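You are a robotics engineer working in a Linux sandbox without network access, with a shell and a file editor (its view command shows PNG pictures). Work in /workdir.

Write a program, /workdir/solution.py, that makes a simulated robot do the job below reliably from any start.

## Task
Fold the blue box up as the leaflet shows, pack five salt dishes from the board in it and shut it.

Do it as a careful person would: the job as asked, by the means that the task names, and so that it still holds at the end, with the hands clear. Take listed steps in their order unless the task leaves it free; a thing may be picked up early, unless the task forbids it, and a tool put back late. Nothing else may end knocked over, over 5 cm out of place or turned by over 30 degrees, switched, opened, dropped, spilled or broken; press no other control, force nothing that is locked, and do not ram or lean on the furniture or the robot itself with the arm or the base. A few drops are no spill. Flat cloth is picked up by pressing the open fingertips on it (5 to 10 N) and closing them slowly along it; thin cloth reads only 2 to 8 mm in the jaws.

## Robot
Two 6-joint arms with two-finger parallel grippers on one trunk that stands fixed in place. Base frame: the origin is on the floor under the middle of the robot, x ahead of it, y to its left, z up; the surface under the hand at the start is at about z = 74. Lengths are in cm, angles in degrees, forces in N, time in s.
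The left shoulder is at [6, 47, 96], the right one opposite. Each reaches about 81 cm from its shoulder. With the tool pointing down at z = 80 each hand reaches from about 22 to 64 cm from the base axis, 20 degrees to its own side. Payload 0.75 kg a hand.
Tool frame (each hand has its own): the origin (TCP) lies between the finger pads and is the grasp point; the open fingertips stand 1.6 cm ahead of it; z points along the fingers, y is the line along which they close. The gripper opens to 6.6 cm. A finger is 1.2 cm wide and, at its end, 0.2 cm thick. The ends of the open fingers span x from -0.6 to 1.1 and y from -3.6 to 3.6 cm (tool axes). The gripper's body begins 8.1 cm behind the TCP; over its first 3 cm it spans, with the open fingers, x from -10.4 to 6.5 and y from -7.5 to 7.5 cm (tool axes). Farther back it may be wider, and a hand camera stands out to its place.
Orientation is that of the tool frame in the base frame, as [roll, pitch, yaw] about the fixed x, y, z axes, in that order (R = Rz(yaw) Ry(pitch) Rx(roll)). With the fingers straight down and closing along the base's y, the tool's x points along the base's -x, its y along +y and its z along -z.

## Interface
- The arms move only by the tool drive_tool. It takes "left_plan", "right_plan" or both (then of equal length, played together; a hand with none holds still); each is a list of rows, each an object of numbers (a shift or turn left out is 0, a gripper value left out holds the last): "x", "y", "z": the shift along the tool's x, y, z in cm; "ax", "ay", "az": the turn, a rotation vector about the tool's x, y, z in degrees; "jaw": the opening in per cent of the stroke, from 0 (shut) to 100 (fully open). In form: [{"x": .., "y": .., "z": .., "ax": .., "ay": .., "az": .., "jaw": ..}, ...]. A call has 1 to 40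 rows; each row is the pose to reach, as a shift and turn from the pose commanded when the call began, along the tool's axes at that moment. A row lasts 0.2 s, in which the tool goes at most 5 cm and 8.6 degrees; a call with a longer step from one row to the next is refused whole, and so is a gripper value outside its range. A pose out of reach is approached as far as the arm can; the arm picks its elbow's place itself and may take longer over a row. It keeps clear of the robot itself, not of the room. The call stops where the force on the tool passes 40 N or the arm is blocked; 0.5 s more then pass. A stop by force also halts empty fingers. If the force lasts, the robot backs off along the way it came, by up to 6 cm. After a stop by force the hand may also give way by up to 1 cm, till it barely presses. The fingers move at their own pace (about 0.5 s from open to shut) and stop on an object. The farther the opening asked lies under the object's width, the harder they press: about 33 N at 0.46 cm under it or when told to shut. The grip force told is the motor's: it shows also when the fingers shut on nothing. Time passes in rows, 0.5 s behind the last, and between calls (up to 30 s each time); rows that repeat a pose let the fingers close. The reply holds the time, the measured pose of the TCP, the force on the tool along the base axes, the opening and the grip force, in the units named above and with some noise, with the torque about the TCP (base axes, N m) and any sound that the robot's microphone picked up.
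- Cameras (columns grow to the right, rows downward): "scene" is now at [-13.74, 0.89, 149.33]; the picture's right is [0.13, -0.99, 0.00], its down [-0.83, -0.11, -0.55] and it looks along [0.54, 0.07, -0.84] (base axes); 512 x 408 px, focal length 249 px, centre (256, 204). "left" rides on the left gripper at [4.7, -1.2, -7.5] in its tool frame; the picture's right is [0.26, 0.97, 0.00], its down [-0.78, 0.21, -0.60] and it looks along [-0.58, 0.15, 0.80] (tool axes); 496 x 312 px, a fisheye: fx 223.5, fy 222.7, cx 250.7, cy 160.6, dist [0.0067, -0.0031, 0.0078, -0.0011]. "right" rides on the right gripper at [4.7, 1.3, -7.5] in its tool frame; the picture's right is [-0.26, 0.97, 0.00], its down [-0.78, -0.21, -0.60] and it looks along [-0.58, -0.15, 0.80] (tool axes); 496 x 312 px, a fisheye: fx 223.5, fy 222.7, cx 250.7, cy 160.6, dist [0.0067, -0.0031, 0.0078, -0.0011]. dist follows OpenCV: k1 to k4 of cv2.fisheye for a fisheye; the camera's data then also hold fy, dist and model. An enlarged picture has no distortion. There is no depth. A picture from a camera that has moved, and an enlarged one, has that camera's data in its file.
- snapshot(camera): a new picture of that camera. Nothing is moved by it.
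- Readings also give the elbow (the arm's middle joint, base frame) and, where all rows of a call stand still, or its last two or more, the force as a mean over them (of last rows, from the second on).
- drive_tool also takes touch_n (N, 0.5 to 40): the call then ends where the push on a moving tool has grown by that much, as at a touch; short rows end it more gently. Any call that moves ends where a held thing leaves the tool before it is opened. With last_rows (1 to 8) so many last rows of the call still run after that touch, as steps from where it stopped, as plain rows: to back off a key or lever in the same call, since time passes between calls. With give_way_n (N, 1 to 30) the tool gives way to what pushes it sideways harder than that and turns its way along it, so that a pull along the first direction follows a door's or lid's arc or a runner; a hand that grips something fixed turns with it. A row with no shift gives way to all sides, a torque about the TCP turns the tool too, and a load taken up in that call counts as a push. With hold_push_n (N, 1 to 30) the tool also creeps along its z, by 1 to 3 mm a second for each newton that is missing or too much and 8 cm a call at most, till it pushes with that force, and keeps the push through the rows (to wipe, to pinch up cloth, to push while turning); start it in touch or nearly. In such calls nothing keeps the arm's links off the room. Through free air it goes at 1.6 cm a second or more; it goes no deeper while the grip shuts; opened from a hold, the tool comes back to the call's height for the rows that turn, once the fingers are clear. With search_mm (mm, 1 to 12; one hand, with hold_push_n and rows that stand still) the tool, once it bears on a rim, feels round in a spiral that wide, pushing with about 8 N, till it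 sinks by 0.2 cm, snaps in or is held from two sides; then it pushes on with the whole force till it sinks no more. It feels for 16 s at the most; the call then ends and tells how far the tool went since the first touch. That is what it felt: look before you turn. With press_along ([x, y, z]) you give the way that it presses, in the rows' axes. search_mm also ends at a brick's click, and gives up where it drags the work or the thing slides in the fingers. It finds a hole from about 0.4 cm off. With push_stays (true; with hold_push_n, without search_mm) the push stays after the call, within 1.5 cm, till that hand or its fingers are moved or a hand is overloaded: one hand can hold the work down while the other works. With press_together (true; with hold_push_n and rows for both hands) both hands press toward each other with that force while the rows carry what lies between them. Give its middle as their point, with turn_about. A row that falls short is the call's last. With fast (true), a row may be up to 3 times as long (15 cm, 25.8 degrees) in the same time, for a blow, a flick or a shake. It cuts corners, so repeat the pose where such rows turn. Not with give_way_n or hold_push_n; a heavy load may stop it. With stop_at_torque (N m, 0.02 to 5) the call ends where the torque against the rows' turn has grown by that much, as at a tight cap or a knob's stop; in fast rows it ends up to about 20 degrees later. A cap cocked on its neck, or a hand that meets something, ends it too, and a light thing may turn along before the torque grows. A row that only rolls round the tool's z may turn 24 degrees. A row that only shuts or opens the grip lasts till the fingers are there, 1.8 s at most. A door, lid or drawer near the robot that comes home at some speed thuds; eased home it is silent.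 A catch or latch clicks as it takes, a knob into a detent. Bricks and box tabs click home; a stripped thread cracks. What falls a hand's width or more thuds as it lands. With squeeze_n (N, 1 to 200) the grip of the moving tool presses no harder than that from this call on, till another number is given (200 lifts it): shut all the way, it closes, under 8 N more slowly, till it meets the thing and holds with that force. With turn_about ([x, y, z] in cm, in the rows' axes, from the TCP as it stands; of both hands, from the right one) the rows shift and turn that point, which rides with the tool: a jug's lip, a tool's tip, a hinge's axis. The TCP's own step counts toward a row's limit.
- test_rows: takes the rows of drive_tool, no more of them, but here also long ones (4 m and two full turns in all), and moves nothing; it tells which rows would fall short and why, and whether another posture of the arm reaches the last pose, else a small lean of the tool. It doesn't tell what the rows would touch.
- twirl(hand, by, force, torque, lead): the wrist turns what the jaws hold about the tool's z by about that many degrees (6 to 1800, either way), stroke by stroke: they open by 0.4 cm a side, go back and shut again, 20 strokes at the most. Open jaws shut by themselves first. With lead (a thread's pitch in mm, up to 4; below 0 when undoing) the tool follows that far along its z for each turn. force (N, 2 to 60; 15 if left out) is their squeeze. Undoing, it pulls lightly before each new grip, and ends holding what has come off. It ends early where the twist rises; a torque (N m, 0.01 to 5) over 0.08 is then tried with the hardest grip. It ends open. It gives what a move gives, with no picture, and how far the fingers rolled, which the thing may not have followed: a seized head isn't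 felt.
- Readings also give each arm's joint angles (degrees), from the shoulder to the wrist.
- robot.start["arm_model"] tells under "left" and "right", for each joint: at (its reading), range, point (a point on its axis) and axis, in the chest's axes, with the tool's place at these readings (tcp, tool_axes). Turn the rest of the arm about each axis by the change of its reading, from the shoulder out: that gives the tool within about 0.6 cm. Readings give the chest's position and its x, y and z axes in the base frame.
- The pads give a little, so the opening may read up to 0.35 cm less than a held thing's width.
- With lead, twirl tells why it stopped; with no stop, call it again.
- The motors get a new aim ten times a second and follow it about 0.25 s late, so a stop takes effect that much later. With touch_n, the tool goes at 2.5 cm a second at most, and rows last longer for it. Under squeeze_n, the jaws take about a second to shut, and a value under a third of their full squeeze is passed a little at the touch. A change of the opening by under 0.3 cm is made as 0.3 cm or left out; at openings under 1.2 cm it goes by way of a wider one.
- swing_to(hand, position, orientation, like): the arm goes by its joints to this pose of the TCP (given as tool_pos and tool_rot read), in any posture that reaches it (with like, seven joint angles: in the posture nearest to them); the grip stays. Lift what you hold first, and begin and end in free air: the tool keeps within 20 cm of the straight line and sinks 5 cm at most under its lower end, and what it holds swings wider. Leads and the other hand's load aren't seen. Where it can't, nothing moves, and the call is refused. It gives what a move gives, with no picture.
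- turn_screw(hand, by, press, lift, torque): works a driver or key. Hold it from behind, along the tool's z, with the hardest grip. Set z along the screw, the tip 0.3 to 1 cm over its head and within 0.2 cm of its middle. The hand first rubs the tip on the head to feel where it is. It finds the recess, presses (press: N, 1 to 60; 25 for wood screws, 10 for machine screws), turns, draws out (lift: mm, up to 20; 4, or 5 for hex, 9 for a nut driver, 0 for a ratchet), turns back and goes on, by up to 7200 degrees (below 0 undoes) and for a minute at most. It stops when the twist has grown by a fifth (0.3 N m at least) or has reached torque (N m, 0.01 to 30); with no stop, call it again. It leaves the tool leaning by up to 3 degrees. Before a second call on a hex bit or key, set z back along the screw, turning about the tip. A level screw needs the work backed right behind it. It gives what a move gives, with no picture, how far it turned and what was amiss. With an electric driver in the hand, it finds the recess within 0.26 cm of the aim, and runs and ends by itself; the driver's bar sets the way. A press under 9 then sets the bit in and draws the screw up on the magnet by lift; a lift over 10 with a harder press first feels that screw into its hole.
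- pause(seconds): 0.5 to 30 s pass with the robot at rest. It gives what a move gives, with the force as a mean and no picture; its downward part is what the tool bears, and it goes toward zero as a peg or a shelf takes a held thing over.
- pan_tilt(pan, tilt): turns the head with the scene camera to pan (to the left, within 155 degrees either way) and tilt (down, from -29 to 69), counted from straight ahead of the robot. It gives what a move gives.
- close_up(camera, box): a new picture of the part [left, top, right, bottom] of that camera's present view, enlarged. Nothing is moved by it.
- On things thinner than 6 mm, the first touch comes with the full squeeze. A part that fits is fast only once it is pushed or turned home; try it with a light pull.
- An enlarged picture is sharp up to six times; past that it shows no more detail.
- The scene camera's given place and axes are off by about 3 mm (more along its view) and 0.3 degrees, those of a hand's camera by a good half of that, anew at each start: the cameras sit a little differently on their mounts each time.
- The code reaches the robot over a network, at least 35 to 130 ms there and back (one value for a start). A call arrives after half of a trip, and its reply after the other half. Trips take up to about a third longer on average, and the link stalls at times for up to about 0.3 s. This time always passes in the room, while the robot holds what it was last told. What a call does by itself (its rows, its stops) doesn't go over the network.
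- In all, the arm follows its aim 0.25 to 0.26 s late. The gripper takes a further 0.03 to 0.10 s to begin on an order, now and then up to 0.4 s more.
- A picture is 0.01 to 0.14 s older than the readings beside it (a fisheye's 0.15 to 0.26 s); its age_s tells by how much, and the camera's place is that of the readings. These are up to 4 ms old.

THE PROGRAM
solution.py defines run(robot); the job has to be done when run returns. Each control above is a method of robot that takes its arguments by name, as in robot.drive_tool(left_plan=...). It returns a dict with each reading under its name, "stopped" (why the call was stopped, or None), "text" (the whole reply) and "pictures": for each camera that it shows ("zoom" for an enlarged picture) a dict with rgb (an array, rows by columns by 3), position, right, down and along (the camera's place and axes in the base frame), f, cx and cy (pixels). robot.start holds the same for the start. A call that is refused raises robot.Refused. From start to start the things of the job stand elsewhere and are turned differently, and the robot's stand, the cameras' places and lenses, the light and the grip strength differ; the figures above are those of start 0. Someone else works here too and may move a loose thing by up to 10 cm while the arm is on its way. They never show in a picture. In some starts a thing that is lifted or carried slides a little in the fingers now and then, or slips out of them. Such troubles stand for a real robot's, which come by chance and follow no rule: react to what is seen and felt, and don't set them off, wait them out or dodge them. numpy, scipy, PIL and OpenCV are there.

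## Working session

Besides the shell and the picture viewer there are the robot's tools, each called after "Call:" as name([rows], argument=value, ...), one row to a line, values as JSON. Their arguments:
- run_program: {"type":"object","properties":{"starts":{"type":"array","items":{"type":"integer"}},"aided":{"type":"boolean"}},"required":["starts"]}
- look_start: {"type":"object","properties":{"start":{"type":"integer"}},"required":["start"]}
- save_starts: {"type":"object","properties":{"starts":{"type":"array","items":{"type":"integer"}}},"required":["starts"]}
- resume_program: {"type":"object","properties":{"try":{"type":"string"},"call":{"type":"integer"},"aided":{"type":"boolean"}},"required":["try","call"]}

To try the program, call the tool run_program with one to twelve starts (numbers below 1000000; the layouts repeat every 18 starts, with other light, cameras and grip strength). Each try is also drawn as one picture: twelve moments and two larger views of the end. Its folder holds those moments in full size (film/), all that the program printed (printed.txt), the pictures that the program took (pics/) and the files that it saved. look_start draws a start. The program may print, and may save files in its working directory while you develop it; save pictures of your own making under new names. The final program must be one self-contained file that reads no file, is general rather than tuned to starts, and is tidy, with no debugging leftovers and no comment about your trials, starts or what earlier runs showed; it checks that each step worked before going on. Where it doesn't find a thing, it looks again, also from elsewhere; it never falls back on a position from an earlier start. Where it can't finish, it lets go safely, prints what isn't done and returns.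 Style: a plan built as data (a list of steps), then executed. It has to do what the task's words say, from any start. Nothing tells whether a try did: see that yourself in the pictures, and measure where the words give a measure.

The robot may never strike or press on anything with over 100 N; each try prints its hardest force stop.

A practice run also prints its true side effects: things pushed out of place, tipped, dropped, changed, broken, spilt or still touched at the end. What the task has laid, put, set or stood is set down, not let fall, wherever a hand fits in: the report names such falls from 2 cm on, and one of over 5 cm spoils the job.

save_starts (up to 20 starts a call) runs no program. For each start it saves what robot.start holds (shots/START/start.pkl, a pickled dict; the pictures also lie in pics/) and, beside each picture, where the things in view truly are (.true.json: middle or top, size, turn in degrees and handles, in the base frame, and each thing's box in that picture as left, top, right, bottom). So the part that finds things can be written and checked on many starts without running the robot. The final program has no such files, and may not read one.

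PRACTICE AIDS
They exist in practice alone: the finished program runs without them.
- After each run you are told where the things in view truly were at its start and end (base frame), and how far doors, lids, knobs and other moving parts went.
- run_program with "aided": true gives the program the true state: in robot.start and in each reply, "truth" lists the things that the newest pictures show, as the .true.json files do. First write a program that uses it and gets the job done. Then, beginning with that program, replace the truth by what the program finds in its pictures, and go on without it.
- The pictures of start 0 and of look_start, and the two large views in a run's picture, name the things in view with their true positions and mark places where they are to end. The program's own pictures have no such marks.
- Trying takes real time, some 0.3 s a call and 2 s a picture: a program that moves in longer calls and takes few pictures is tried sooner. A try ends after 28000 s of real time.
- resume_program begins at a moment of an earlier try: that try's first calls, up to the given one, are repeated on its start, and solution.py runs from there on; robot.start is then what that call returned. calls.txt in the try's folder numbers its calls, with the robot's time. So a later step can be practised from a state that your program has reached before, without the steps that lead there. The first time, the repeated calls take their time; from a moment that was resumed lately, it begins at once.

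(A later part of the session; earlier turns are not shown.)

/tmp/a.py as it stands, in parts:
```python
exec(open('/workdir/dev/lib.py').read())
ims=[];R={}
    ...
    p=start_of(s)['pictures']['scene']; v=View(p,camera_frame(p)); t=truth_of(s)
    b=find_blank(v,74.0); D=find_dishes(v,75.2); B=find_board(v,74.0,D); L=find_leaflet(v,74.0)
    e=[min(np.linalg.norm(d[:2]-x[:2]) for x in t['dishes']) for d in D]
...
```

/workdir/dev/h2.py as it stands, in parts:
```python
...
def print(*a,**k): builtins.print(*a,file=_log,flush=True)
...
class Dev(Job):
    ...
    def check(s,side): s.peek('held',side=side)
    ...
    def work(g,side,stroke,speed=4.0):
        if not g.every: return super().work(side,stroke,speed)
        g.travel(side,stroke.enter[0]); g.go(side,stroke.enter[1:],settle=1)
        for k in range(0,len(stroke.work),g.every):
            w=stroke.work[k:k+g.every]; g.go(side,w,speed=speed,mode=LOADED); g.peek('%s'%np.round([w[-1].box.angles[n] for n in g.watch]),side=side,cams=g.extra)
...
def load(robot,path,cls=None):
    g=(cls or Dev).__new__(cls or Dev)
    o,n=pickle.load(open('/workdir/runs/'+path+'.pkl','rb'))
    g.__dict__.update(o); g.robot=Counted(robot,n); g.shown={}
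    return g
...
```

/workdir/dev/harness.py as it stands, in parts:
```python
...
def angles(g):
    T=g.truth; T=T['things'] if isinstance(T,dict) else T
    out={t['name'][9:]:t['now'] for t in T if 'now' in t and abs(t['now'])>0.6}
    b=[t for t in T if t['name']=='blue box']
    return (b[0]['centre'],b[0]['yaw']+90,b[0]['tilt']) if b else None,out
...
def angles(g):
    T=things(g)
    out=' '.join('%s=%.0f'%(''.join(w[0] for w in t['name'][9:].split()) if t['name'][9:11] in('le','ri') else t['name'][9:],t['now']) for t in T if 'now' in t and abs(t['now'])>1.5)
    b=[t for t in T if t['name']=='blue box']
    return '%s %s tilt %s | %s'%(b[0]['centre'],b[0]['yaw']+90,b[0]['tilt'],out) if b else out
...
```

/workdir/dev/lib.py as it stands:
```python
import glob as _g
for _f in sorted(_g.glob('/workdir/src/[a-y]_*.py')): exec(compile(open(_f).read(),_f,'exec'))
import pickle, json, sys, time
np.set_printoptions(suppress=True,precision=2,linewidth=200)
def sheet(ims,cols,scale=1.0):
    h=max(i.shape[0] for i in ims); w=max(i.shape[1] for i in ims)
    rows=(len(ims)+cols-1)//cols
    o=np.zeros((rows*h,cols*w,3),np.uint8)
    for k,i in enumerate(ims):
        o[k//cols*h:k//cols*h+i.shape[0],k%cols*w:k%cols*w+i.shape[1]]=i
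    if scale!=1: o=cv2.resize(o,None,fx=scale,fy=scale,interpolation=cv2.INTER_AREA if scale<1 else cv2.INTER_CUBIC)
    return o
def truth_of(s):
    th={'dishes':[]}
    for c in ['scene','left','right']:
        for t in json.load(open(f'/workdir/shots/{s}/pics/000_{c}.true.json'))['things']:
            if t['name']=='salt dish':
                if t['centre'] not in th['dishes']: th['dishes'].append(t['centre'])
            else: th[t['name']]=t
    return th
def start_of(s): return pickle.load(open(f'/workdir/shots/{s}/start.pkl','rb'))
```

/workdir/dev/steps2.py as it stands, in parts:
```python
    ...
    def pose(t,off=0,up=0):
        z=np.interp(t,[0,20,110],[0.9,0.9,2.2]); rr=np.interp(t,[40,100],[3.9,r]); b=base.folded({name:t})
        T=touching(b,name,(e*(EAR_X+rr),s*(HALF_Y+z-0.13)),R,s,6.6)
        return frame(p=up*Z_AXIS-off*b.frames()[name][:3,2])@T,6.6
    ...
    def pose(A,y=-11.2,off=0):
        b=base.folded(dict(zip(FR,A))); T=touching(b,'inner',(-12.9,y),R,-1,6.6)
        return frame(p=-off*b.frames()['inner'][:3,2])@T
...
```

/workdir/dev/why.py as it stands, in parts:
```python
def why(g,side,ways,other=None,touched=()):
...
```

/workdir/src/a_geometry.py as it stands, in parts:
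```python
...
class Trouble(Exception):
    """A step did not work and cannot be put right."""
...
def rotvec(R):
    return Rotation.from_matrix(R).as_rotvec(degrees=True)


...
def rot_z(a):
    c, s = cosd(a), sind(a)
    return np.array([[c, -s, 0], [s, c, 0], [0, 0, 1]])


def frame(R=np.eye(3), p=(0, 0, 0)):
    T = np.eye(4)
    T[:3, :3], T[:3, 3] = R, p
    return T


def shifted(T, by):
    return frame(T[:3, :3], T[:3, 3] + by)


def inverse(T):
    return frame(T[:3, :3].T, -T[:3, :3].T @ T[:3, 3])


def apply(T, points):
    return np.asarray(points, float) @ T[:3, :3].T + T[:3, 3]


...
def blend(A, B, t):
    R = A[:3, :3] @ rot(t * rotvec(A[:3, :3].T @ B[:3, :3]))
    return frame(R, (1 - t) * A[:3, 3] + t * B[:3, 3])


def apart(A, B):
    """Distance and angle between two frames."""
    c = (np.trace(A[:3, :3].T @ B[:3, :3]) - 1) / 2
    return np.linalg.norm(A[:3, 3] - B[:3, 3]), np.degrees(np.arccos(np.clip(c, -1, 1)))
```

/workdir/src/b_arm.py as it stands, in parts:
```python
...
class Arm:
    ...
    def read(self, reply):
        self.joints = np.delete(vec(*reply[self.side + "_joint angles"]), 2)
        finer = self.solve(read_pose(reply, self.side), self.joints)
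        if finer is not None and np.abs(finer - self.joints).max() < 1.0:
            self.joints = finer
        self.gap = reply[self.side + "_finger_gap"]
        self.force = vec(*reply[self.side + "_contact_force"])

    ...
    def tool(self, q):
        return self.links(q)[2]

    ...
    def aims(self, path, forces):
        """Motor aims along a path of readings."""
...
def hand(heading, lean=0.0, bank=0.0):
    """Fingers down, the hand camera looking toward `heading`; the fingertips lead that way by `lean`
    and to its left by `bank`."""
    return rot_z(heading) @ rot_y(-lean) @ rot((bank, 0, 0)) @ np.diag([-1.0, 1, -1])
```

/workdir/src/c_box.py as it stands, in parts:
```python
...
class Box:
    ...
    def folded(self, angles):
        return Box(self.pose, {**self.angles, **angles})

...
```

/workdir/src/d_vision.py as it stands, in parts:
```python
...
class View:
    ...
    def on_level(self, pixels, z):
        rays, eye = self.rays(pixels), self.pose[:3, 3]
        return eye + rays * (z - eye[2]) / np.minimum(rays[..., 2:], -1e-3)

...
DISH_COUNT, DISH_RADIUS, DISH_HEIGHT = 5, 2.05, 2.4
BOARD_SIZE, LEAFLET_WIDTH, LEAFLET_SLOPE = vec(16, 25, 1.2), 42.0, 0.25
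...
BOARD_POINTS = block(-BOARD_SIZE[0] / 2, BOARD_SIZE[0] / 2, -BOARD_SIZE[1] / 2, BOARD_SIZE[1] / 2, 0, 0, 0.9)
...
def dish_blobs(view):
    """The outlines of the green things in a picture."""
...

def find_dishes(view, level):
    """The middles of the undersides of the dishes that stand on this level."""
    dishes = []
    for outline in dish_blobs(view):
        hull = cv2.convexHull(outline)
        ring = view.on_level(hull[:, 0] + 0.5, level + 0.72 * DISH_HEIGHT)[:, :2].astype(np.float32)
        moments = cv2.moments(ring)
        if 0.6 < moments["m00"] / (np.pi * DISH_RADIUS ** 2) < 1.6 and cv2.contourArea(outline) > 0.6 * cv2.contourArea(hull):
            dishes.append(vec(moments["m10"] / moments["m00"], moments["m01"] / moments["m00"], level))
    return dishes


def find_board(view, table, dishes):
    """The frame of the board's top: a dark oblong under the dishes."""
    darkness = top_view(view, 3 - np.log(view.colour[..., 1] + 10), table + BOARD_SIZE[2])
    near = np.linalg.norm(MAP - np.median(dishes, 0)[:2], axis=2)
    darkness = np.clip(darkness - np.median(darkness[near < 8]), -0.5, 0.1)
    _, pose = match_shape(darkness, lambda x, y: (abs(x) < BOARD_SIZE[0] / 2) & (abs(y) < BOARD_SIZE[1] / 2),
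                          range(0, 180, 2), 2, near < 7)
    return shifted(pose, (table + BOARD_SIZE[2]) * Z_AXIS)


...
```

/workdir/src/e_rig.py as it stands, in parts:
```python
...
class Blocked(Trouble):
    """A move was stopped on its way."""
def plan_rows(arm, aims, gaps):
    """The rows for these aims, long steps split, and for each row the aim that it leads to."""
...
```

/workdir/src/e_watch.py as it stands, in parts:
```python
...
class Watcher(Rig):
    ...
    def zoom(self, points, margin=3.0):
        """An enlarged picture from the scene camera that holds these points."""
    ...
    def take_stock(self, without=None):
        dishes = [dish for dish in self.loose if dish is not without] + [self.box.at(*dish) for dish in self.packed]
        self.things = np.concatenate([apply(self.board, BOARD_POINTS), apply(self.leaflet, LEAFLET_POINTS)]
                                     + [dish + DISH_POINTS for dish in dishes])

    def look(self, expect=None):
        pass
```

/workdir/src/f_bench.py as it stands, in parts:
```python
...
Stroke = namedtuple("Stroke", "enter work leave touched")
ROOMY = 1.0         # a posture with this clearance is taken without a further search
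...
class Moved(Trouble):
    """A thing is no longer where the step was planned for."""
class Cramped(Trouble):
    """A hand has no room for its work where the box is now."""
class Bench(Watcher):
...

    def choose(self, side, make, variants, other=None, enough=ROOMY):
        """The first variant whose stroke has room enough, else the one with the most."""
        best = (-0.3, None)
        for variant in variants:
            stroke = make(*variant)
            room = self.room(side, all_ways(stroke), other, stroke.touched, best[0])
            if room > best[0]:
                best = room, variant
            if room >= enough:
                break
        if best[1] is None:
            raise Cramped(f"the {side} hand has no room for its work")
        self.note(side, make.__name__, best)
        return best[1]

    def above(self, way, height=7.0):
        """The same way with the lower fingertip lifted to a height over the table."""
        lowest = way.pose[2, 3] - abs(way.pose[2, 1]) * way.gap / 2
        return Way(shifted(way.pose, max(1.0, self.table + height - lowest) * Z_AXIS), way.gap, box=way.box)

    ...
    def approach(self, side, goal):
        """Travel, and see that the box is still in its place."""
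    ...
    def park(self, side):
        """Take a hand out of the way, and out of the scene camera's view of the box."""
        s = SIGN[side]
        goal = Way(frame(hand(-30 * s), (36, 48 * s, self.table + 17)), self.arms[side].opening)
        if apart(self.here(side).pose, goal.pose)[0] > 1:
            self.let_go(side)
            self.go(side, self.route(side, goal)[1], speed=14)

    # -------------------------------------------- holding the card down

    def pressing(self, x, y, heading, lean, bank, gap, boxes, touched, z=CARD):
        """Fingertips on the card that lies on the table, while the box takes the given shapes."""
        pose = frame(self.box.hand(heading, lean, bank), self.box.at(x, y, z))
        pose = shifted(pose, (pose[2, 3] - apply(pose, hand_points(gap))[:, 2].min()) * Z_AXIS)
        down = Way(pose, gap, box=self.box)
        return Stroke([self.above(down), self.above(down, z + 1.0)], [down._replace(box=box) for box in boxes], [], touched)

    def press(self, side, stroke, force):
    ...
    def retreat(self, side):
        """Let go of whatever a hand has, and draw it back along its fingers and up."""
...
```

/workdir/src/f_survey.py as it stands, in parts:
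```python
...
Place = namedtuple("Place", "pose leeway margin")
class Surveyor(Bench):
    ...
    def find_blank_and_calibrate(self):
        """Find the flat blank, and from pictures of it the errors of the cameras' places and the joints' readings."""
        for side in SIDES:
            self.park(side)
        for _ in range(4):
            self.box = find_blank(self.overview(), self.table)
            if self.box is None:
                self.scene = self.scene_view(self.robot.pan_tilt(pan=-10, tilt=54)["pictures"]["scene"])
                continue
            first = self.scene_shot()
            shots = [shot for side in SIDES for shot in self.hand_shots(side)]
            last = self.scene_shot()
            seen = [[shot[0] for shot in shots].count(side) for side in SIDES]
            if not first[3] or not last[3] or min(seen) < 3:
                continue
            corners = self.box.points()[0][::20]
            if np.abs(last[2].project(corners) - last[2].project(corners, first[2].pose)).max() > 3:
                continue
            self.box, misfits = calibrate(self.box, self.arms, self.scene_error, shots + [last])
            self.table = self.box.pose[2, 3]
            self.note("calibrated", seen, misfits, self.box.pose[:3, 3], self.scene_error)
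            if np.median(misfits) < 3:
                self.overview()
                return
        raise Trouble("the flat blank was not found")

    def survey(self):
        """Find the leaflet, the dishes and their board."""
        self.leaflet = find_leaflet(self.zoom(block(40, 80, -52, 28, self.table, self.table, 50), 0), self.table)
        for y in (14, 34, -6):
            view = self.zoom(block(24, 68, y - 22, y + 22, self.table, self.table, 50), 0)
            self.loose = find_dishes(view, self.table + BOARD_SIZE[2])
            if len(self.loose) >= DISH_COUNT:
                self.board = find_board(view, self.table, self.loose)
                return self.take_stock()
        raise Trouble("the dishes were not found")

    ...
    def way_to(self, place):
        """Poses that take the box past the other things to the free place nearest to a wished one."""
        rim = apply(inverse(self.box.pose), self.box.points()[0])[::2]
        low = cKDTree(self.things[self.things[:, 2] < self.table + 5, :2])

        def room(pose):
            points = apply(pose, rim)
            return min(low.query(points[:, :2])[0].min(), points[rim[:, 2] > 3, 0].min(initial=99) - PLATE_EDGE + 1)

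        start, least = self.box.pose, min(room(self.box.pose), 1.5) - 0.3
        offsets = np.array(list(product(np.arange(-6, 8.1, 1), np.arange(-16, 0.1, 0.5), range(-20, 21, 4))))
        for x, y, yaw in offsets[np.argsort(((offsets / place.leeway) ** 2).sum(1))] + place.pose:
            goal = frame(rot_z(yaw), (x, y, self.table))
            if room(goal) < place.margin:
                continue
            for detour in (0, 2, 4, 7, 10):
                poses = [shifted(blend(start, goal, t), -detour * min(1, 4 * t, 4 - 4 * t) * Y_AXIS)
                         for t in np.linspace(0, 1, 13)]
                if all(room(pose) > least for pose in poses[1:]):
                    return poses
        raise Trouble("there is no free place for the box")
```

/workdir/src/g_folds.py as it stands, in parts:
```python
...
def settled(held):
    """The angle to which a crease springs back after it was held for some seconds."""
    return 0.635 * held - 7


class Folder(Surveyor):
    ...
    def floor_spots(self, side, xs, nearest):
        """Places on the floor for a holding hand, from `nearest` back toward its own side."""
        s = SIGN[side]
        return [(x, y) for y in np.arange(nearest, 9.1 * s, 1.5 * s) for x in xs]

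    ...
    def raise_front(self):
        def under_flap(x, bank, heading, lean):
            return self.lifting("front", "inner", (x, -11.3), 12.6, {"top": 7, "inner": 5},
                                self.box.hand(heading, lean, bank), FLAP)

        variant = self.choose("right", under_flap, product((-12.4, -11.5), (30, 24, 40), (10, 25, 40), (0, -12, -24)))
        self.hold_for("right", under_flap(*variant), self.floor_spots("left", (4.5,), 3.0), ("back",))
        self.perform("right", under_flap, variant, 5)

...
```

```bash
cd /workdir; cat > src/h_pack.py <<'E'
# ---------------------------------------------------------------- the dishes

SLOTS = [(2.7, 8.0), (2.7, 0.0), (2.7, -8.0), (-1.4, 4.0), (-1.4, -4.0)]
SPARE_SLOTS = list(product((2.9, 0.8, -1.6), np.arange(-9.0, 9.1, 1.5)))
CARRY_HEIGHT = WALL + 0.95


class Packer(Folder):
    """Moves the dishes from the board into the box."""

    def dish_way(self, dish, heading, lean, gap):
        R = hand(heading, lean)
        return Way(frame(R, dish + 1.7 * Z_AXIS + 0.8 * R[:, 2]), gap, box=self.box)

    def lifted(self, way, dish):
        return way._replace(pose=shifted(way.pose, (self.table + CARRY_HEIGHT - dish[2]) * Z_AXIS))

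    def taking(self, dish, heading, lean):
        around, held = self.dish_way(dish, heading, lean, STROKE), self.dish_way(dish, heading, lean, 2 * DISH_RADIUS)
        return Stroke([self.above(around, 8.5), around], [held, self.lifted(held, dish)], [], ("floor",))

    def setting(self, start, target, heading, lean):
        held, free = self.dish_way(target, heading, lean, 2 * DISH_RADIUS), self.dish_way(target, heading, lean, 5.1)
        over = self.lifted(held, target)
        return Stroke([over._replace(pose=blend(start.pose, over.pose, t)) for t in np.linspace(0, 1, 9)[1:]], [held],
                      [free, self.above(free, 8.5)], ("floor",))

    def transfer_for(self, side, dish, target):
        """Lean and headings with which a hand can take a dish to a place, upright all the way; None if there are none."""
        self.take_stock(without=dish)

        def headings(point, turns):
            way = point - self.arms[side].shoulder
            return [(np.degrees(np.arctan2(way[1], way[0])) + turn,) for turn in turns]

        for lean in (0, 14, 26, 34, 41):
            def take(heading):
                return self.taking(dish, heading, lean)

            def put(heading):
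                return self.setting(take(first).work[-1], target, heading, lean)

            try:
                first, = self.choose(side, take, headings(dish, (0, 25, -25, 50, -50)), enough=0.6, least=0.4)
                last, = self.choose(side, put, headings(target, (0, -20, 20, -40, 40, -65, 65)), enough=0.6, least=0.4)
                return lean, first, last
            except Cramped:
                pass

    def transfer(self, side, dish, target, lean, first, last):
        """Move a dish to a place, given as a function since the box may shift meanwhile."""
        arm = self.arms[side]
        self.park(OTHER[side])
        self.take_stock()
        self.approach(side, self.taking(dish, first, lean).enter[0])
        seen = [each for each in self.dishes_in(self.hand_view(side)) if np.linalg.norm(each - dish) < 1.5]
        if not seen:
            raise Moved("a dish is not where it was seen")
        take = self.taking(seen[0], first, lean)
        put = self.setting(take.work[-1], target(), last, lean)

        def gripped(ways):
            return [way._replace(gap=3.2) for way in ways]

        self.go(side, take.enter, speed=6, settle=1)
        self.go(side, gripped(take.work[:1]), mode=PRESSING, dwell=3)
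        for ways in (take.work[1:], put.enter, put.work):
            if not 3.4 < arm.gap < 4.6:
                raise Blocked("a dish is not held")
            self.go(side, gripped(ways), speed=8 if ways is put.enter else 4, settle=1)
            self.check(side)
        self.go(side, put.leave[:1], mode=PRESSING, dwell=2)
        self.go(side, put.leave[1:], speed=8)
        self.park(side)

    def pack_dish(self):
        """Take one dish into the box; where neither hand reaches both, the left one first brings it nearer."""
        def apart_from(dishes, place):
            return all(np.linalg.norm(dish[:2] - place[:2]) > 5.3 for dish in dishes)

        def far_from_right(point):
            return np.linalg.norm(point - self.arms["right"].shoulder)

        self.park_both()
        self.count_dishes()
        dishes = sorted(self.loose, key=far_from_right)
        slots = [vec(*slot, CARD) for slot in SLOTS + SPARE_SLOTS if apart_from(self.packed, vec(*slot))]
        for slot in slots[:3]:
            for side, dish in product(SIDES, dishes):
                how = self.transfer_for(side, dish, self.box.at(*slot))
                if how:
                    return self.transfer(side, dish, lambda: self.box.at(*slot), *how)
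            spots = apply(self.board, [(x, y, 0) for x in (-5, 0, 5) for y in np.linspace(-9.5, 9.5, 7)])
            for spot in sorted(spots, key=far_from_right)[:4]:
                if apart_from(dishes, spot) and self.transfer_for("right", spot, self.box.at(*slot)):
                    for dish in dishes:
                        how = self.transfer_for("left", dish, spot)
                        if how:
                            return self.transfer("left", dish, lambda: spot, *how)
        raise Cramped("no hand reaches both a dish and a free place in the box")
E
cat > src/i_plan.py <<'E'
# ---------------------------------------------------------------- the plan

OPEN_PLACE = Place(vec(36.0, -18.0, 3), vec(2, 3, 8), 2.0)
FRONT_PLACE = Place(vec(36.5, -17.0, 3), vec(1, 3, 8), 1.5)
LID_PLACE = Place(vec(36.8, -14.0, -95), vec(1.5, 2, 8), 1.5)

# What a step is called, where the box must be for it, what does it, the angles it should leave and those it must.
Step = namedtuple("Step", "name place action expect need tries", defaults=({}, {}, 4))


def side_step(side):
    return Step(f"stand the {side} side wall up", OPEN_PLACE, ("fold_side", side),
                {side + " side": 96, side + " front ear": -44, side + " back ear": -44}, {side + " side": (84, 115)})


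def ear_step(side, end):
    name = f"{side} {end} ear"
    return Step(f"turn the {name} in", OPEN_PLACE, ("fold_ear", side, end), {name: 84, side + " side": 91}, {name: (79, 115)})


def wing_step(side):
    name = side + " wing"
    return Step(f"fold the lid's {name}", LID_PLACE, ("fold_wing", side), {name: 89}, {name: (83, 115)})


PLAN = [
    Step("lift the right side wall's edge", OPEN_PLACE, ("peel_side",), {"right side": 20}, {"right side": (11, 115)}),
    Step("raise the right side wall", OPEN_PLACE, ("fold_side", "right", 105, 3), {"right side": 58}, {"right side": (42, 115)}),
    Step("start the left side wall's crease", OPEN_PLACE, ("crease_by_lever", "left side"), {"left side": 20}, {"left side": (11, 115)}),
    side_step("left"),
    side_step("right"),
    ear_step("right", "back"),
    ear_step("right", "front"),
    ear_step("left", "back"),
    ear_step("left", "front"),
    Step("start the front wall's crease", FRONT_PLACE, ("crease_by_lever", "front"), {"front": 21}, {"front": (11, 100)}),
    Step("raise the front wall", FRONT_PLACE, ("raise_front",), {"front": 48}, {"front": (38, 100)}),
    Step("roll the inner wall into its slots", FRONT_PLACE, ("roll_front",), dict(front=90, top=82, inner=98),
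         dict(front=(84, 96), top=(68, 110), inner=(78, 112))),
    Step("start the back wall's crease", FRONT_PLACE, ("crease_back",), {"back": 17}, {"back": (9, 100)}),
    Step("raise the back wall", FRONT_PLACE, ("raise_back",), {"back": 41}, {"back": (32, 100)}),
    Step("crease the lid", FRONT_PLACE, ("crease_lid",), dict(back=40, lid=40), {"lid": (28, 70)}),
    wing_step("right"),
    wing_step("left"),
    Step("fold the lid's flap", LID_PLACE, ("fold_tuck",), dict(back=31, lid=32, tuck=67), {"tuck": (48, 85)}),
    *[Step(f"pack dish {count}", LID_PLACE, ("pack_dish",), need={"dishes": (count, DISH_COUNT)}, tries=6)
      for count in range(1, DISH_COUNT + 1)],
    Step("shut the lid", LID_PLACE, ("shut_lid",), dict(back=88, lid=93, tuck=86), dict(back=(82, 96), lid=(85, 102))),
]


class Job(Packer):
    """Carries the plan out."""

    def meets(self, need):
        state = {**self.box.angles, "dishes": len(self.packed)}
        return all(low <= state[name] <= high for name, (low, high) in need.items())

    def bring_to(self, place, leeway):
        """Move the box to the best free place, unless it lies within some centimetres of it."""
        for _ in range(3):
            poses = self.way_to(place)
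            distance, angle = apart(self.box.pose, poses[-1])
            if distance < leeway and angle < 3.5 * leeway:
                return
            (self.carry if self.box.angles["inner"] > 70 else self.drag)(poses)
            self.look()
            leeway = 1.5

    def carry_out(self, step):
        leeway, reason = 1.5 if step.place is not self.place else 3.0, "it does not stay as it should"
        self.place = step.place
        for _ in range(step.tries + 1):
            if self.meets(step.need):
                return
            try:
                self.bring_to(step.place, leeway)
                getattr(self, step.action[0])(*step.action[1:])
            except (Moved, Cramped) as trouble:
                leeway, reason = 0.7, trouble
                self.note("trouble", trouble)
                continue
            except Blocked as trouble:
                reason = trouble
                self.note("trouble", trouble)
                for side in reversed(SIDES):
                    self.retreat(side)
            self.look(step.expect)
            if "dishes" in step.need:
                self.count_dishes()
        if not self.meets(step.need):
            raise Trouble(reason)
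E
python3 - <<'E'
p='/workdir/src/f_bench.py'; s=open(p).read()
s=s.replace("other=None, enough=ROOMY):","other=None, enough=ROOMY, least=-0.3):").replace("best = (-0.3, None)","best = (least, None)")
s=s.replace('''    # -------------------------------------------- holding the card down
''','''    def park_both(self):
        for side in reversed(SIDES):
            self.park(side)

    # -------------------------------------------- holding the card down
''')
open(p,'w').write(s)
p='/workdir/src/e_watch.py'; s=open(p).read()
s=s.replace('''    def look(self''','''    def dishes_in(self, view):
        """The dishes that a view shows, each on the level of what it stands on."""
        dishes = []
        for outline in dish_blobs(view):
            dish = dish_at(view, outline, self.board[2, 3])
            if dish is not None and np.any(np.abs(apply(inverse(self.board), dish)[:2]) > BOARD_SIZE[:2] / 2):
                dish = dish_at(view, outline, self.table + CARD / 2)
            if dish is not None:
                dishes.append(dish)
        return dishes

    def count_dishes(self):
        """See which dishes are in the box and where the others stand."""
        around = np.r_[apply(self.board, BOARD_POINTS), self.box.at(0, HALF_Y, 0)[None], self.box.at(0, -HALF_Y, 0)[None]]
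        for margin in (7, 18):
            dishes = self.dishes_in(self.zoom(around, margin))
            if len(dishes) == DISH_COUNT:
                break
        local = [apply(inverse(self.box.pose), dish) for dish in dishes]
        inside = [abs(x) < HALF_X and abs(y) < HALF_Y for x, y, _ in local]
        self.packed = [dish for dish, packed in zip(local, inside) if packed]
        self.loose = [dish for dish, packed in zip(dishes, inside) if not packed]
        self.take_stock()

    def look(self''')
open(p,'w').write(s)
p='/workdir/src/d_vision.py'; s=open(p).read()
a=s.index('def find_dishes'); b=s.index('def find_board')
s=s[:a]+'''def dish_at(view, outline, level):
    """The middle of the underside of a dish with this outline that stands on this level; None if it is no dish."""
    hull = cv2.convexHull(outline)
    moments = cv2.moments(view.on_level(hull[:, 0] + 0.5, level + 0.72 * DISH_HEIGHT)[:, :2].astype(np.float32))
    if 0.6 < moments["m00"] / (np.pi * DISH_RADIUS ** 2) < 1.6:
        return vec(moments["m10"] / moments["m00"], moments["m01"] / moments["m00"], level)


'''+s[b:]
open(p,'w').write(s)
p='/workdir/src/f_survey.py'; s=open(p).read()
s=s.replace('''            self.loose = find_dishes(view, self.table + BOARD_SIZE[2])
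''','''            dishes = [dish_at(view, outline, self.table + BOARD_SIZE[2]) for outline in dish_blobs(view)]
            self.loose = [dish for dish in dishes if dish is not None]
''').replace('''        for side in SIDES:
            self.park(side)
''','''        self.park_both()
''')
open(p,'w').write(s)
p='/workdir/src/i_plan.py'; s=open(p).read()
s=s.replace('''    """Carries the plan out."""
''','''    """Carries the plan out."""

    place = None
''')
open(p,'w').write(s)
E
cat > dev/fake.py <<'E'
"""runs steps against a perfect robot with no physics, to try the planning"""
import sys,os; sys.path.insert(0,'/workdir/dev'); os.chdir('/tmp')
import h2
from h2 import *
h2._log=sys.stdout
from builtins import print
class Fake(Dev):
    calls=rows=looks=0; quiet=True
    def drive(s,side,track,mode):
        a=s.arms[side]; path,gaps,forces=zip(*track); aims=a.aims(path,forces); rows,_=plan_rows(a,aims,gaps); assert len(rows)<=40,len(rows)
        a.command,a.opening,a.push,a.joints,a.gap=a.tool(aims[-1]),gaps[-1],forces[-1],path[-1],(4.0 if gaps[-1]==3.2 else gaps[-1]); s.calls+=1; s.rows+=len(rows); s.heard+='click'; return len(track)
    def wait(s,t): pass
    def peek(s,*a,**k): pass
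    def save(s,*a): pass
    def look(s,expect=None):
        s.looks+=1
        if expect: s.box=s.box.folded(expect)
    def note(s,*w):
        s.notes.append(w)
        if not s.quiet: Dev.note(s,*w)
    def count_dishes(s): s.take_stock()
    def hand_view(s,side): pass
    def dishes_in(s,v): return s.loose
    def transfer(s,side,dish,target,*how):
        super().transfer(side,dish,target,*how); s.loose=[d for d in s.loose if d is not dish]; t=target(); s.notes.append(('MOVE',side,how[0]))
        if t[2]>75: s.loose.append(t)
        else: s.packed.append(apply(inverse(s.box.pose),t))
class NoRobot: start=None; Refused=None
def fake(path):
    g=load(NoRobot,path,Fake); g.notes=[]; g.quiet=False; return g
LAY=pickle.load(open('/workdir/dev/layouts.pkl','rb'))
def layout(s):
    class R: start=start_of(s)
    g=Fake(R); g.notes=[]; t=truth_of(s); b=t['blue box']
    g.box=Box(frame(rot_z(b['yaw']+90),(*b['centre'][:2],74.0))); g.board,g.leaflet=LAY[s]; g.board=shifted(g.board,(0.5,0,0))
    g.loose=[vec(*d[:2],75.2) for d in t['dishes']]; g.take_stock(); g.park_both(); return g
def where(g): return '(%.1f %.1f %.0f)'%(*g.box.pose[:2,3],rotvec(g.box.pose[:3,:3])[2])
exec(open('/workdir/dev/why.py').read())
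E
cat > dev/all.py <<'E'
exec(open('/workdir/dev/fake.py').read())
def one(s):
    g=layout(s); out=['== %d %s'%(s,where(g))]; last=where(g); t0=time.time()
    for k,step in enumerate(PLAN):
        g.notes=[]
        try: g.carry_out(step); err=''
        except Trouble as e:
            err='FAIL %s: %s'%(step.name,e); g.box=g.box.folded(step.expect)
        w=where(g); low=['%s %s %.1f %s'%(n[0][0],n[1],n[2][0],[np.round(v,1).tolist() for v in n[2][1]]) for n in g.notes if len(n)==3 and isinstance(n[2],tuple) and n[2][0]<0.45]
        mv=''.join('%s%d '%(n[1][0],n[2]) for n in g.notes if n[0]=='MOVE')
        txt=' '.join(filter(None,[w if w!=last else '','; '.join(dict.fromkeys(low)),mv,err])); last=w
        if txt: out.append('[%d] %s'%(k,txt))
    return ' '.join(out)+' | calls %d looks %d cpu %.0f'%(g.calls,g.looks,time.time()-t0)
if __name__=='__main__':
    import multiprocessing as mp
    with mp.Pool(2) as p:
        for r in p.imap(one,[int(a) for a in sys.argv[1:]] or range(18)): print(r,flush=True)
E
sed -i 's/D=find_dishes(v,75.2);/D=[d for d in [dish_at(v,o,75.2) for o in dish_blobs(v)] if d is not None];/' /tmp/a.py; python3 /tmp/a.py | cut -c1-110; export OMP_NUM_THREADS=1 OPENBLAS_NUM_THREADS=1; time python3 dev/all.py 8 10
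```

```text
0 [0.7 0.5] [0.1 0.1 0.3 0.2] [-0.5 -0.1] [ 64. -13.] -14.0
1 [0.5 0.1] [0.3 0.3 0.3 0.2 0.3] [-0.5  0.3] [62.5 -1. ] 0.0
2 [ 0.4 -0.2] [0.4 0.3 0.3 0.3 0.4] [-0.7 -0.2] [67. -6.] 4.0
3 [0.7 0.5] [0.7 0.7 0.9] [-0.1  0.7] [63.  9.] -10.0
4 [-0.2  0. ] [0.6 0.4 0.6 0.4 0.6] [53.5  2.5] [ 72. -13.] -8.0
5 [1.1 0.7] [0.7 0.7 0.7 0.8 0.9] [42. 18.] [65.  -1.5] -12.0
6 [ 1.6 -0.6] [0.8 0.7 0.7 0.8 0.7] [-0.2 -0.8] [ 64. -14.] -6.0
7 [-0.5 -0.2] [0.7 0.6 0.6 0.7 0.7] [-0.7 -0.2] [68. -6.] -8.0
8 [-0.4  0.3] [0.7 0.8 1.  1.  1. ] [-1.3 -0.3] [ 60.5 -14. ] 8.0
9 [-0.1 -0.6] [1.1 1.1 1.  1.2] [47.   7.5] [ 62.5 -27. ] 8.0
10 [-0.1  0. ] [0.2 0.3 0.5 0.5] [-0.7 -0.2] [ 62. -16.] -14.0
11 [-0.2 -0.7] [0.8 0.8 0.9 0.9 1. ] [-0.8 -0.9] [ 61.5 -11.5] 0.0
12 [ 0.6 -0.4] [0.4 0.3 0.3 0.4 0.4] [-0.3 -0.3] [ 63. -16.] 0.0
13 [0.1 0.4] [0.2 0.6 0.4 0.4 0.5] [42.5 21.5] [ 61. -10.] -12.0
14 [-0.6  0.1] [0.7 0.7 0.7 0.7] [-1.3 -0.3] [ 66.5 -22. ] 6.0
15 [-0.5  0.7] [0.9 0.9 0.9 0.9] [-0.8  0.6] [ 62.  -17.5] -10.0
16 [0.1 0.2] [0.5 0.4 0.7 0.6 0.8] [-1.  -0.2] [60.5 -7. ] -16.0
17 [1.2 0. ] [0.3 0.2 0.3 0.2 0.4] [-0.4 -0.1] [68.5 -9. ] 0.0
== 8 (35.4 -13.8 4) [0] (34.0 -18.0 7) [9] l pin -0.1 [[-7.3, 1.0], 25, 24, -12] [11] r roll 0.1 [-8.0, 5] [15] (36.8 -14.0 -95) [18] r41  [19] (35.8 -24.0 -115) l0  FAIL pack dish 2: there is no free place for the box [20] FAIL pack dish 3: there is no free place for the box [21] FAIL pack dish 4: there is no free place for the box [22] FAIL pack dish 5: there is no free place for the box [23] FAIL shut the lid: there is no free place for the box | calls 202 looks 58 cpu 22
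== 10 (33.1 -27.0 -20) [0] (32.0 -25.0 -9) [4] (33.0 -22.0 -13) [6] r ear -0.2 [100, 0] [10] FAIL raise the front wall: there is no free place for the box [11] (33.5 -21.0 -13) FAIL roll the inner wall into its slots: the right hand has no room for its work [14] (36.5 -22.5 -5) [15] (36.8 -14.0 -95) [18] r0  [19] (35.8 -24.0 -115) r26  [20] FAIL pack dish 3: there is no free place for the box [21] FAIL pack dish 4: there is no free place for the box [22] FAIL pack dish 5: there is no free place for the box [23] FAIL shut the lid: there is no free place for the box | calls 189 looks 57 cpu 30
real	0m30.470s
user	0m51.911s
sys	0m0.113s
```

```bash
cd /workdir; python3 - <<'E'
exec(open('/workdir/dev/lib.py').read())
L={0:(64,-13,-14),1:(62.5,-5,0),2:(69,-6.5,10),3:(63,-18.5,8),4:(72.5,-17,-6),5:(64.5,-7,-8),6:(65,-18,-2),7:(68.5,-8,-6),8:(62.5,-14,10),9:(63,-27,10),10:(63,-16,-12),11:(63.5,-11,8),12:(63.5,-16.5,2),13:(62,-11.5,-6),14:(67,-22,8),15:(63,-18,-6),16:(61,-9,-10),17:(69,-13.5,3)}
R=pickle.load(open('/workdir/dev/layouts.pkl','rb'))
pickle.dump({s:(R[s][0],frame(rot_z(L[s][2]),(*L[s][:2],74))) for s in R},open('/workdir/dev/layouts.pkl','wb'))
p='/workdir/src/f_survey.py'; s=open(p).read()
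a=s.index('        low = cKDTree'); b=s.index('        offsets =')
s=s[:a]+'''        board = cKDTree(np.concatenate([apply(self.board, BOARD_POINTS)] + [dish + DISH_POINTS for dish in self.loose])[:, :2])

        def room(pose):
            points = apply(pose, rim)
            x, y, z = apply(inverse(self.leaflet), points).T
            return min(board.query(points[:, :2])[0].min() - place.margin,
                       np.maximum(LEAFLET_SLOPE * z - x, np.abs(y) - LEAFLET_WIDTH / 2).min() - 0.7,
                       points[rim[:, 2] > 3, 0].min(initial=np.inf) - PLATE_EDGE - 0.5)

        start, least = self.box.pose, min(room(self.box.pose), 0.0) - 0.3
'''+s[b:].replace("if room(goal) < place.margin:","if room(goal) < 0:").replace("np.arange(-6, 8.1, 1)","np.arange(-6, 6.1, 0.5)")
open(p,'w').write(s)
E
sed -i '$d' /tmp/a.py
cat > dev/maps.py <<'E'
exec(open('/workdir/dev/fake.py').read())
def state(k):
    A={}
    for st in PLAN[:k]: A.update(st.expect)
    return A
def one(a):
    k,x,y,yaw=a
    g=G; g.holding=dict.fromkeys(SIDES); g.arms=pickle.loads(ARMS); g.things=np.array([[200.,0,0]]); g.notes=[]
    g.box=Box(frame(rot_z(yaw),(x,y,74))).folded(state(k))
    try: getattr(g,PLAN[k].action[0])(*PLAN[k].action[1:])
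    except Trouble as e: return ' L' if 'left' in str(e) else ' R'
    N=[n for n in g.notes if len(n)==3]; r=min(n[2][0] for n in N); v=N[0][2][1]
    w=min(N,key=lambda n:n[2][0])[0]
    if N[0][1]=='ear' and v[0]<150: return ' e'
    return ' .' if r>0.75 else w[0]+str(int(max(r,0)*10))
G=layout(8); ARMS=pickle.dumps(G.arms)
if __name__=='__main__':
    import multiprocessing as mp
    ks,xs,ys,yaws=[eval(a) for a in sys.argv[1:5]]
    with mp.Pool(2) as p:
        for k in ks:
            R=np.array(p.map(one,[(k,x,y,yaw) for x in xs for yaw in yaws for y in ys])).reshape(len(xs),len(yaws),len(ys))
            print(k,PLAN[k].name)
            for x,r in zip(xs,R): print('  x%4.1f'%x,' | '.join(' '.join(c) for c in r),flush=True)
E
export OMP_NUM_THREADS=1 OPENBLAS_NUM_THREADS=1; time python3 dev/maps.py "range(9)" "[32,35,38]" "[-14,-18,-22,-26]" "[-12,0,12]"
```

```text
0 lift the right side wall's edge
  x32.0  .  .  .  . |  .  .  .  . |  .  .  .  .
  x35.0  .  .  . l2 |  .  .  .  . |  .  .  .  .
  x38.0  .  .  .  L |  .  .  . l0 |  .  .  . l4
1 raise the right side wall
  x32.0  .  .  .  . |  .  .  .  . |  .  .  .  .
  x35.0  .  .  . l2 |  .  .  .  . |  .  .  .  .
  x38.0  .  .  .  L |  .  .  . l0 |  .  .  . l4
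2 start the left side wall's crease
  x32.0  .  .  .  . |  .  .  .  . |  .  .  .  .
  x35.0  .  .  .  . |  .  .  .  . |  .  .  .  .
  x38.0  .  .  .  . |  .  .  .  . |  .  .  .  .
3 stand the left side wall up
  x32.0  .  .  .  . |  .  .  .  . |  .  .  .  .
  x35.0  .  .  . l6 |  .  .  .  . |  .  .  .  .
  x38.0  .  .  .  L |  .  .  .  . |  .  .  .  .
4 stand the right side wall up
  x32.0  .  .  .  L |  .  .  . l0 |  .  .  . l3
  x35.0  .  . l2  L |  .  .  . l0 |  .  .  . l1
  x38.0  .  . l0  L |  .  . l4  L |  .  .  .  L
5 turn the right back ear in
  x32.0  .  .  . l0 |  .  .  . l3 |  .  .  . l6
  x35.0  .  . l4  L |  .  .  .  L |  .  .  . l0
  x38.0  .  . l0  L |  .  . l3 l0 |  .  .  .  L
6 turn the right front ear in
  x32.0  R  R  R  R |  e  e  e  e |  e  e  . l6
  x35.0  e  e  e  L |  e  e  e  L |  e  e  . l0
  x38.0  .  e  e  L |  e  e  e  e |  e  .  .  L
7 turn the left back ear in
  x32.0  .  .  e  e |  e  e  e  e |  e  e  e  e
  x35.0 r0  .  e  e |  e  e  e  e |  e  e  e  e
  x38.0  R r5  e  e |  R  e  e  e |  R  e  e  e
8 turn the left front ear in
  x32.0  .  .  .  . | r6 r6 r6 r6 |  R  R  R  R
  x35.0  .  .  .  . |  .  .  .  . | r6 r6 r6 r6
  x38.0  .  .  .  . |  .  .  .  . |  .  .  .  .
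real	0m48.730s
user	1m28.305s
sys	0m0.146s
```

```bash
cd /workdir; export OMP_NUM_THREADS=1 OPENBLAS_NUM_THREADS=1; time python3 dev/maps.py "range(9,15)" "[34,35.5,37,39]" "[-14,-18,-22,-26]" "[-12,0,12]";  time python3 dev/maps.py "[15,16,17,23]" "[34,36.5,39]" "[-11,-14,-17,-20]" "[-105,-95,-85,-75]"
```

```text
9 start the front wall's crease
  x34.0  . l6 l6 l6 | l2 l3 l2 l2 | l1 l0  L  L
  x35.5  .  . l6 l7 |  . l4 l5 l4 | l3 l0 l0 l0
  x37.0  .  .  .  . |  . l7 l4 l4 |  . l3 l1 l1
  x39.0  .  .  . l6 |  .  . l6 l4 |  . l6 l4 l3
10 raise the front wall
  x34.0  R  R  R  R |  .  . l3  L |  .  .  . l6
  x35.5 r4 r4 l0  L |  .  . l4  L |  .  .  . l1
  x37.0 l4 l5  L  L |  .  . l0  L |  .  .  . l1
  x39.0 l2 l3  L  L |  .  . l0  L |  .  . l6  L
11 roll the inner wall into its slots
  x34.0  R  R  R  R |  R  R  R  R | r5 r5 r5 l0
  x35.5 r0 r0 l0  L | l4 l2 l1  L |  . l6 l4 l0
  x37.0 l1 l0  L  L | l5 l2 l0  L |  . l5 l1 l0
  x39.0 l0  L  L  L | l3 l2 l0  L | l7 l6 l0  L
12 start the back wall's crease
  x34.0  .  .  .  . |  .  .  .  . |  .  .  .  .
  x35.5  .  .  .  . |  .  .  .  . |  .  .  .  .
  x37.0  .  .  .  . |  .  .  .  . |  .  .  .  .
  x39.0  .  .  .  . |  .  .  .  . |  .  .  .  .
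13 raise the back wall
  x34.0  .  .  .  . |  .  .  .  . |  . l7 l2  L
  x35.5  .  .  . l6 |  .  .  .  . |  .  .  . l7
  x37.0  .  .  . l5 |  .  .  .  . |  .  .  .  .
  x39.0  .  .  . l1 |  .  .  . l5 |  .  .  .  .
14 crease the lid
  x34.0  .  .  .  . |  .  .  .  . | r6  .  . r2
  x35.5  .  .  .  . |  .  .  .  . | r0  .  . r5
  x37.0  .  .  .  . | r5  .  .  . |  R r1  .  .
  x39.0  .  .  .  . |  R r5  .  . |  R  R r2 r6
15 fold the lid's right wing
  x34.0 r7 r7 l3  L | r7 r7 r7 l4 |  .  .  .  . |  .  .  . r3
  x36.5 r7 l2 l3  L |  .  .  .  L |  .  .  . l3 | r6  .  . r0
  x39.0  . l1  L  L |  . l5 l4  L |  .  .  . l0 |  .  .  .  R
16 fold the lid's left wing
  x34.0  .  .  .  . |  .  .  .  . |  .  .  .  . |  .  .  .  .
  x36.5  .  . r6  . |  .  .  .  . |  .  .  .  . | r1  .  .  .
  x39.0  .  .  .  . |  .  .  .  . | r2  .  . r7 |  R r0  .  .
17 fold the lid's flap
  x34.0 l5  .  .  . |  .  .  .  . |  .  .  .  . | l7  .  .  .
  x36.5 l6  .  .  . |  .  .  .  . |  .  .  .  . |  .  .  .  .
  x39.0  .  .  .  . |  .  .  .  . |  .  .  .  . |  .  .  .  .
23 shut the lid
  x34.0  .  .  .  . |  .  .  .  . |  .  .  .  . |  .  .  .  .
  x36.5  .  .  .  . |  .  .  .  . |  .  .  .  . |  .  .  .  .
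  x39.0  .  .  .  . |  .  .  .  . |  .  .  .  . |  .  .  .  .
real	1m13.808s
user	2m20.678s
sys	0m0.085s

real	0m32.090s
user	1m1.795s
sys	0m0.086s
```

```bash
cd /workdir; python3 - <<'E'
p='/workdir/src/i_plan.py'; s=open(p).read()
s=s.replace('''OPEN_PLACE = Place(vec(36.0, -18.0, 3), vec(2, 3, 8), 2.0)
FRONT_PLACE = Place(vec(36.5, -17.0, 3), vec(1, 3, 8), 1.5)
LID_PLACE = Place(vec(36.8, -14.0, -95), vec(1.5, 2, 8), 1.5)''','''OPEN_PLACE = Place(vec(35.0, -17.0, 2), vec(2, 2, 9), 1.6)
FRONT_PLACE = Place(vec(35.8, -15.0, 8), vec(1, 3, 6), 1.0)
LID_PLACE = Place(vec(35.5, -13.5, -88), vec(1.5, 2, 6), 1.5)''')
open(p,'w').write(s)
p='/workdir/src/g_folds.py'; s=open(p).read()
s=s.replace('self.floor_spots("left", (4.5,), 3.0)','self.floor_spots("left", (4.5, 2.5, 0.5), 3.0)')
open(p,'w').write(s)
p='/workdir/dev/fake.py'; s=open(p).read()
s=s.replace('''        if expect: s.box=s.box.folded(expect)
''','''        if expect:
            s.box=s.box.folded(expect); n=[n for n in s.notes if n[1]=='ear']
            if n: s.box=s.box.folded({list(expect)[0]:settled(n[-1][2][1][0])-5})
''')
open(p,'w').write(s)
E
export OMP_NUM_THREADS=1 OPENBLAS_NUM_THREADS=1; time python3 dev/all.py
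```

```text
== 0 (29.3 -13.0 -12) [0] (35.0 -17.0 2) [9] (35.3 -15.0 8) [15] (35.5 -13.5 -88) [18] r26  [19] r34  [20] l34  [21] l34  [22] l26  | calls 257 looks 72 cpu 11
== 1 (31.0 -17.6 9) [0] (35.0 -17.0 2) [9] (35.8 -15.0 8) [15] (35.5 -13.5 -88) [18] r26  [19] r34  [20] l34  [21] l put 0.4 [-80.4] l34  [22] l26  | calls 258 looks 72 cpu 11
== 2 (36.1 -12.8 14) [0] (35.0 -17.0 2) [9] (35.8 -15.0 8) [15] (35.5 -13.5 -88) [18] r41  [19] l0 r34  [20] l34  [21] l34  [22] l26  | calls 267 looks 74 cpu 12
== 3 (32.8 -27.5 19) [0] (34.5 -21.0 -6) [6] FAIL turn the right front ear in: it does not stay as it should [9] (36.3 -20.0 -4) [11] l holder 0.2 [3.5, [4.5, 9.0], -25, 36] [15] (35.5 -13.5 -88) [18] r14  [19] r14  [20] l34  [21] l34  [22] l26  | calls 263 looks 77 cpu 19
== 4 (42.7 -26.0 13) [0] (33.5 -22.5 -10) [4] l holder 0.4 [6.6, [0.0, 6.5], -25, 36] [6] FAIL turn the right front ear in: it does not stay as it should [7] (35.0 -19.0 -14) [9] (35.8 -22.5 0) [10] l holder 0.2 [3.5, [0.5, 9.0], -25, 30] [11] l holder 0.1 [6.6, [4.5, 9.0], -25, 36] [15] (35.5 -13.5 -88) [18] r26  [19] r34  [20] l34  [21] l34  [22] r34  | calls 295 looks 85 cpu 22
== 5 (34.4 -12.7 21) [0] (35.0 -17.0 2) [9] (35.8 -15.0 8) [15] (35.5 -13.5 -88) [18] r34  [19] l0 r26  [20] l34  [21] l34  [22] l26  | calls 268 looks 74 cpu 12
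== 6 (30.4 -13.4 -2) [0] (35.0 -17.0 2) [9] (35.8 -16.5 8) [15] (35.5 -13.5 -88) [18] r34  [19] l0 r26  [20] l34  [21] l34  [22] l26  | calls 265 looks 74 cpu 11
== 7 (38.5 -24.3 -15) [0] (34.0 -19.5 -2) [6] FAIL turn the right front ear in: it does not stay as it should [9] (35.8 -18.0 4) [15] (35.5 -13.5 -88) [18] r14  [19] r34  [20] l34  [21] l34  [22] l26  | calls 264 looks 77 cpu 12
== 8 (35.4 -13.8 4) [0] (35.0 -17.0 2) [9] (35.8 -15.0 8) [15] (35.5 -13.5 -88) [18] r41  [19] l0 r34  [20] l34  [21] l0 l34  [22] l26  | calls 278 looks 76 cpu 12
== 9 (32.1 -18.4 -25) [0] (34.5 -19.0 2) [9] (35.8 -20.0 8) l pin 0.3 [[-7.3, 11.0], 0, 36, -12] [15] (35.5 -13.5 -88) [18] r26  [19] r34  [20] l34  [21] l34  [22] l26  | calls 253 looks 71 cpu 11
== 10 (33.1 -27.0 -20) [0] (34.0 -24.5 -2) [4] (35.0 -21.5 -14) l holder 0.4 [6.6, [0.0, 6.5], -25, 36] [5] l holder 0.4 [3.5, [0.0, 6.0], 25, 42] [6] l holder 0.4 [3.5, [0.0, 6.0], 25, 42] FAIL turn the right front ear in: it does not stay as it should [9] (34.8 -22.0 -4) [10] l holder 0.3 [6.6, [4.5, 9.0], -25, 36] [11] r roll -0.3 [-6, -5]; l holder 0.2 [3.5, [4.5, 9.0], -25, 36] [15] (35.5 -14.5 -88) [18] r0  [19] r26  [20] l34  [21] l34  [22] l26  | calls 295 looks 85 cpu 26
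== 11 (37.2 -20.8 -8) [0] (35.0 -17.0 2) [9] (35.8 -17.0 8) l pin 0.3 [[-7.3, 1.0], -25, 24, 12] [15] (35.5 -13.5 -88) [18] r26  [19] r34  [20] l34  [21] l put 0.4 [-80.4] l34  [22] l26  | calls 256 looks 72 cpu 11
== 12 (34.4 -23.1 -29) [0] (35.0 -20.0 2) [3] l overbend -0.1 [36, 12, -3] [9] l pin 0.3 [[-7.3, 11.0], 25, 24, -12] [11] r roll 0.3 [-8.0, 5] [15] (35.5 -13.5 -88) [18] r14  [19] r26  [20] l34  [21] l34  [22] l26  | calls 248 looks 69 cpu 12
== 13 (32.9 -14.4 28) [0] (35.0 -17.0 2) [9] (34.8 -15.0 4) [11] r roll 0.3 [-8.0, 5] [15] (35.5 -13.5 -88) [18] l0 r34  [19] l0 r34  [20] l34  [21] l34  [22] l26  | calls 276 looks 76 cpu 13
== 14 (39.1 -23.1 -7) [0] (35.0 -19.0 -2) [9] (35.8 -20.0 4) l pin 0.3 [[-7.3, 11.0], 25, 24, -12] [15] (35.5 -13.5 -88) [18] r26  [19] r34  [20] l34  [21] l34  [22] l26  | calls 252 looks 71 cpu 11
== 15 (37.0 -18.2 -15) [0] (35.0 -17.5 2) [9] (35.8 -15.0 8) [15] (35.5 -13.5 -88) [18] r26  [19] r34  [20] l34  [21] l34  [22] l26  | calls 257 looks 72 cpu 11
== 16 (32.9 -14.2 -13) [0] (33.5 -17.0 -6) [6] FAIL turn the right front ear in: it does not stay as it should [9] (33.3 -15.0 -4) l pin 0.3 [[-7.3, 11.0], 0, 36, -12] [10] r under_flap 0.4 [-11.5, 40, 25, -24] [11] FAIL roll the inner wall into its slots: the right hand has no room for its work [14] (35.8 -15.0 8) [15] (35.5 -13.5 -88) [18] r34  [19] r41  [20] l34  [21] l34  [22] l26  | calls 258 looks 77 cpu 16
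== 17 (32.8 -13.0 -15) [0] (35.0 -17.0 2) [9] (35.8 -15.0 8) [15] (35.5 -13.5 -88) [18] l take 0.4 [-78.3] l34  [19] l take 0.4 [-78.3] l34  [20] l take 0.4 [-78.3] l26  [21] FAIL pack dish 4: no hand reaches both a dish and a free place in the box [22] FAIL pack dish 5: no hand reaches both a dish and a free place in the box | calls 240 looks 68 cpu 20
real	2m15.278s
user	4m12.618s
sys	0m0.174s
```

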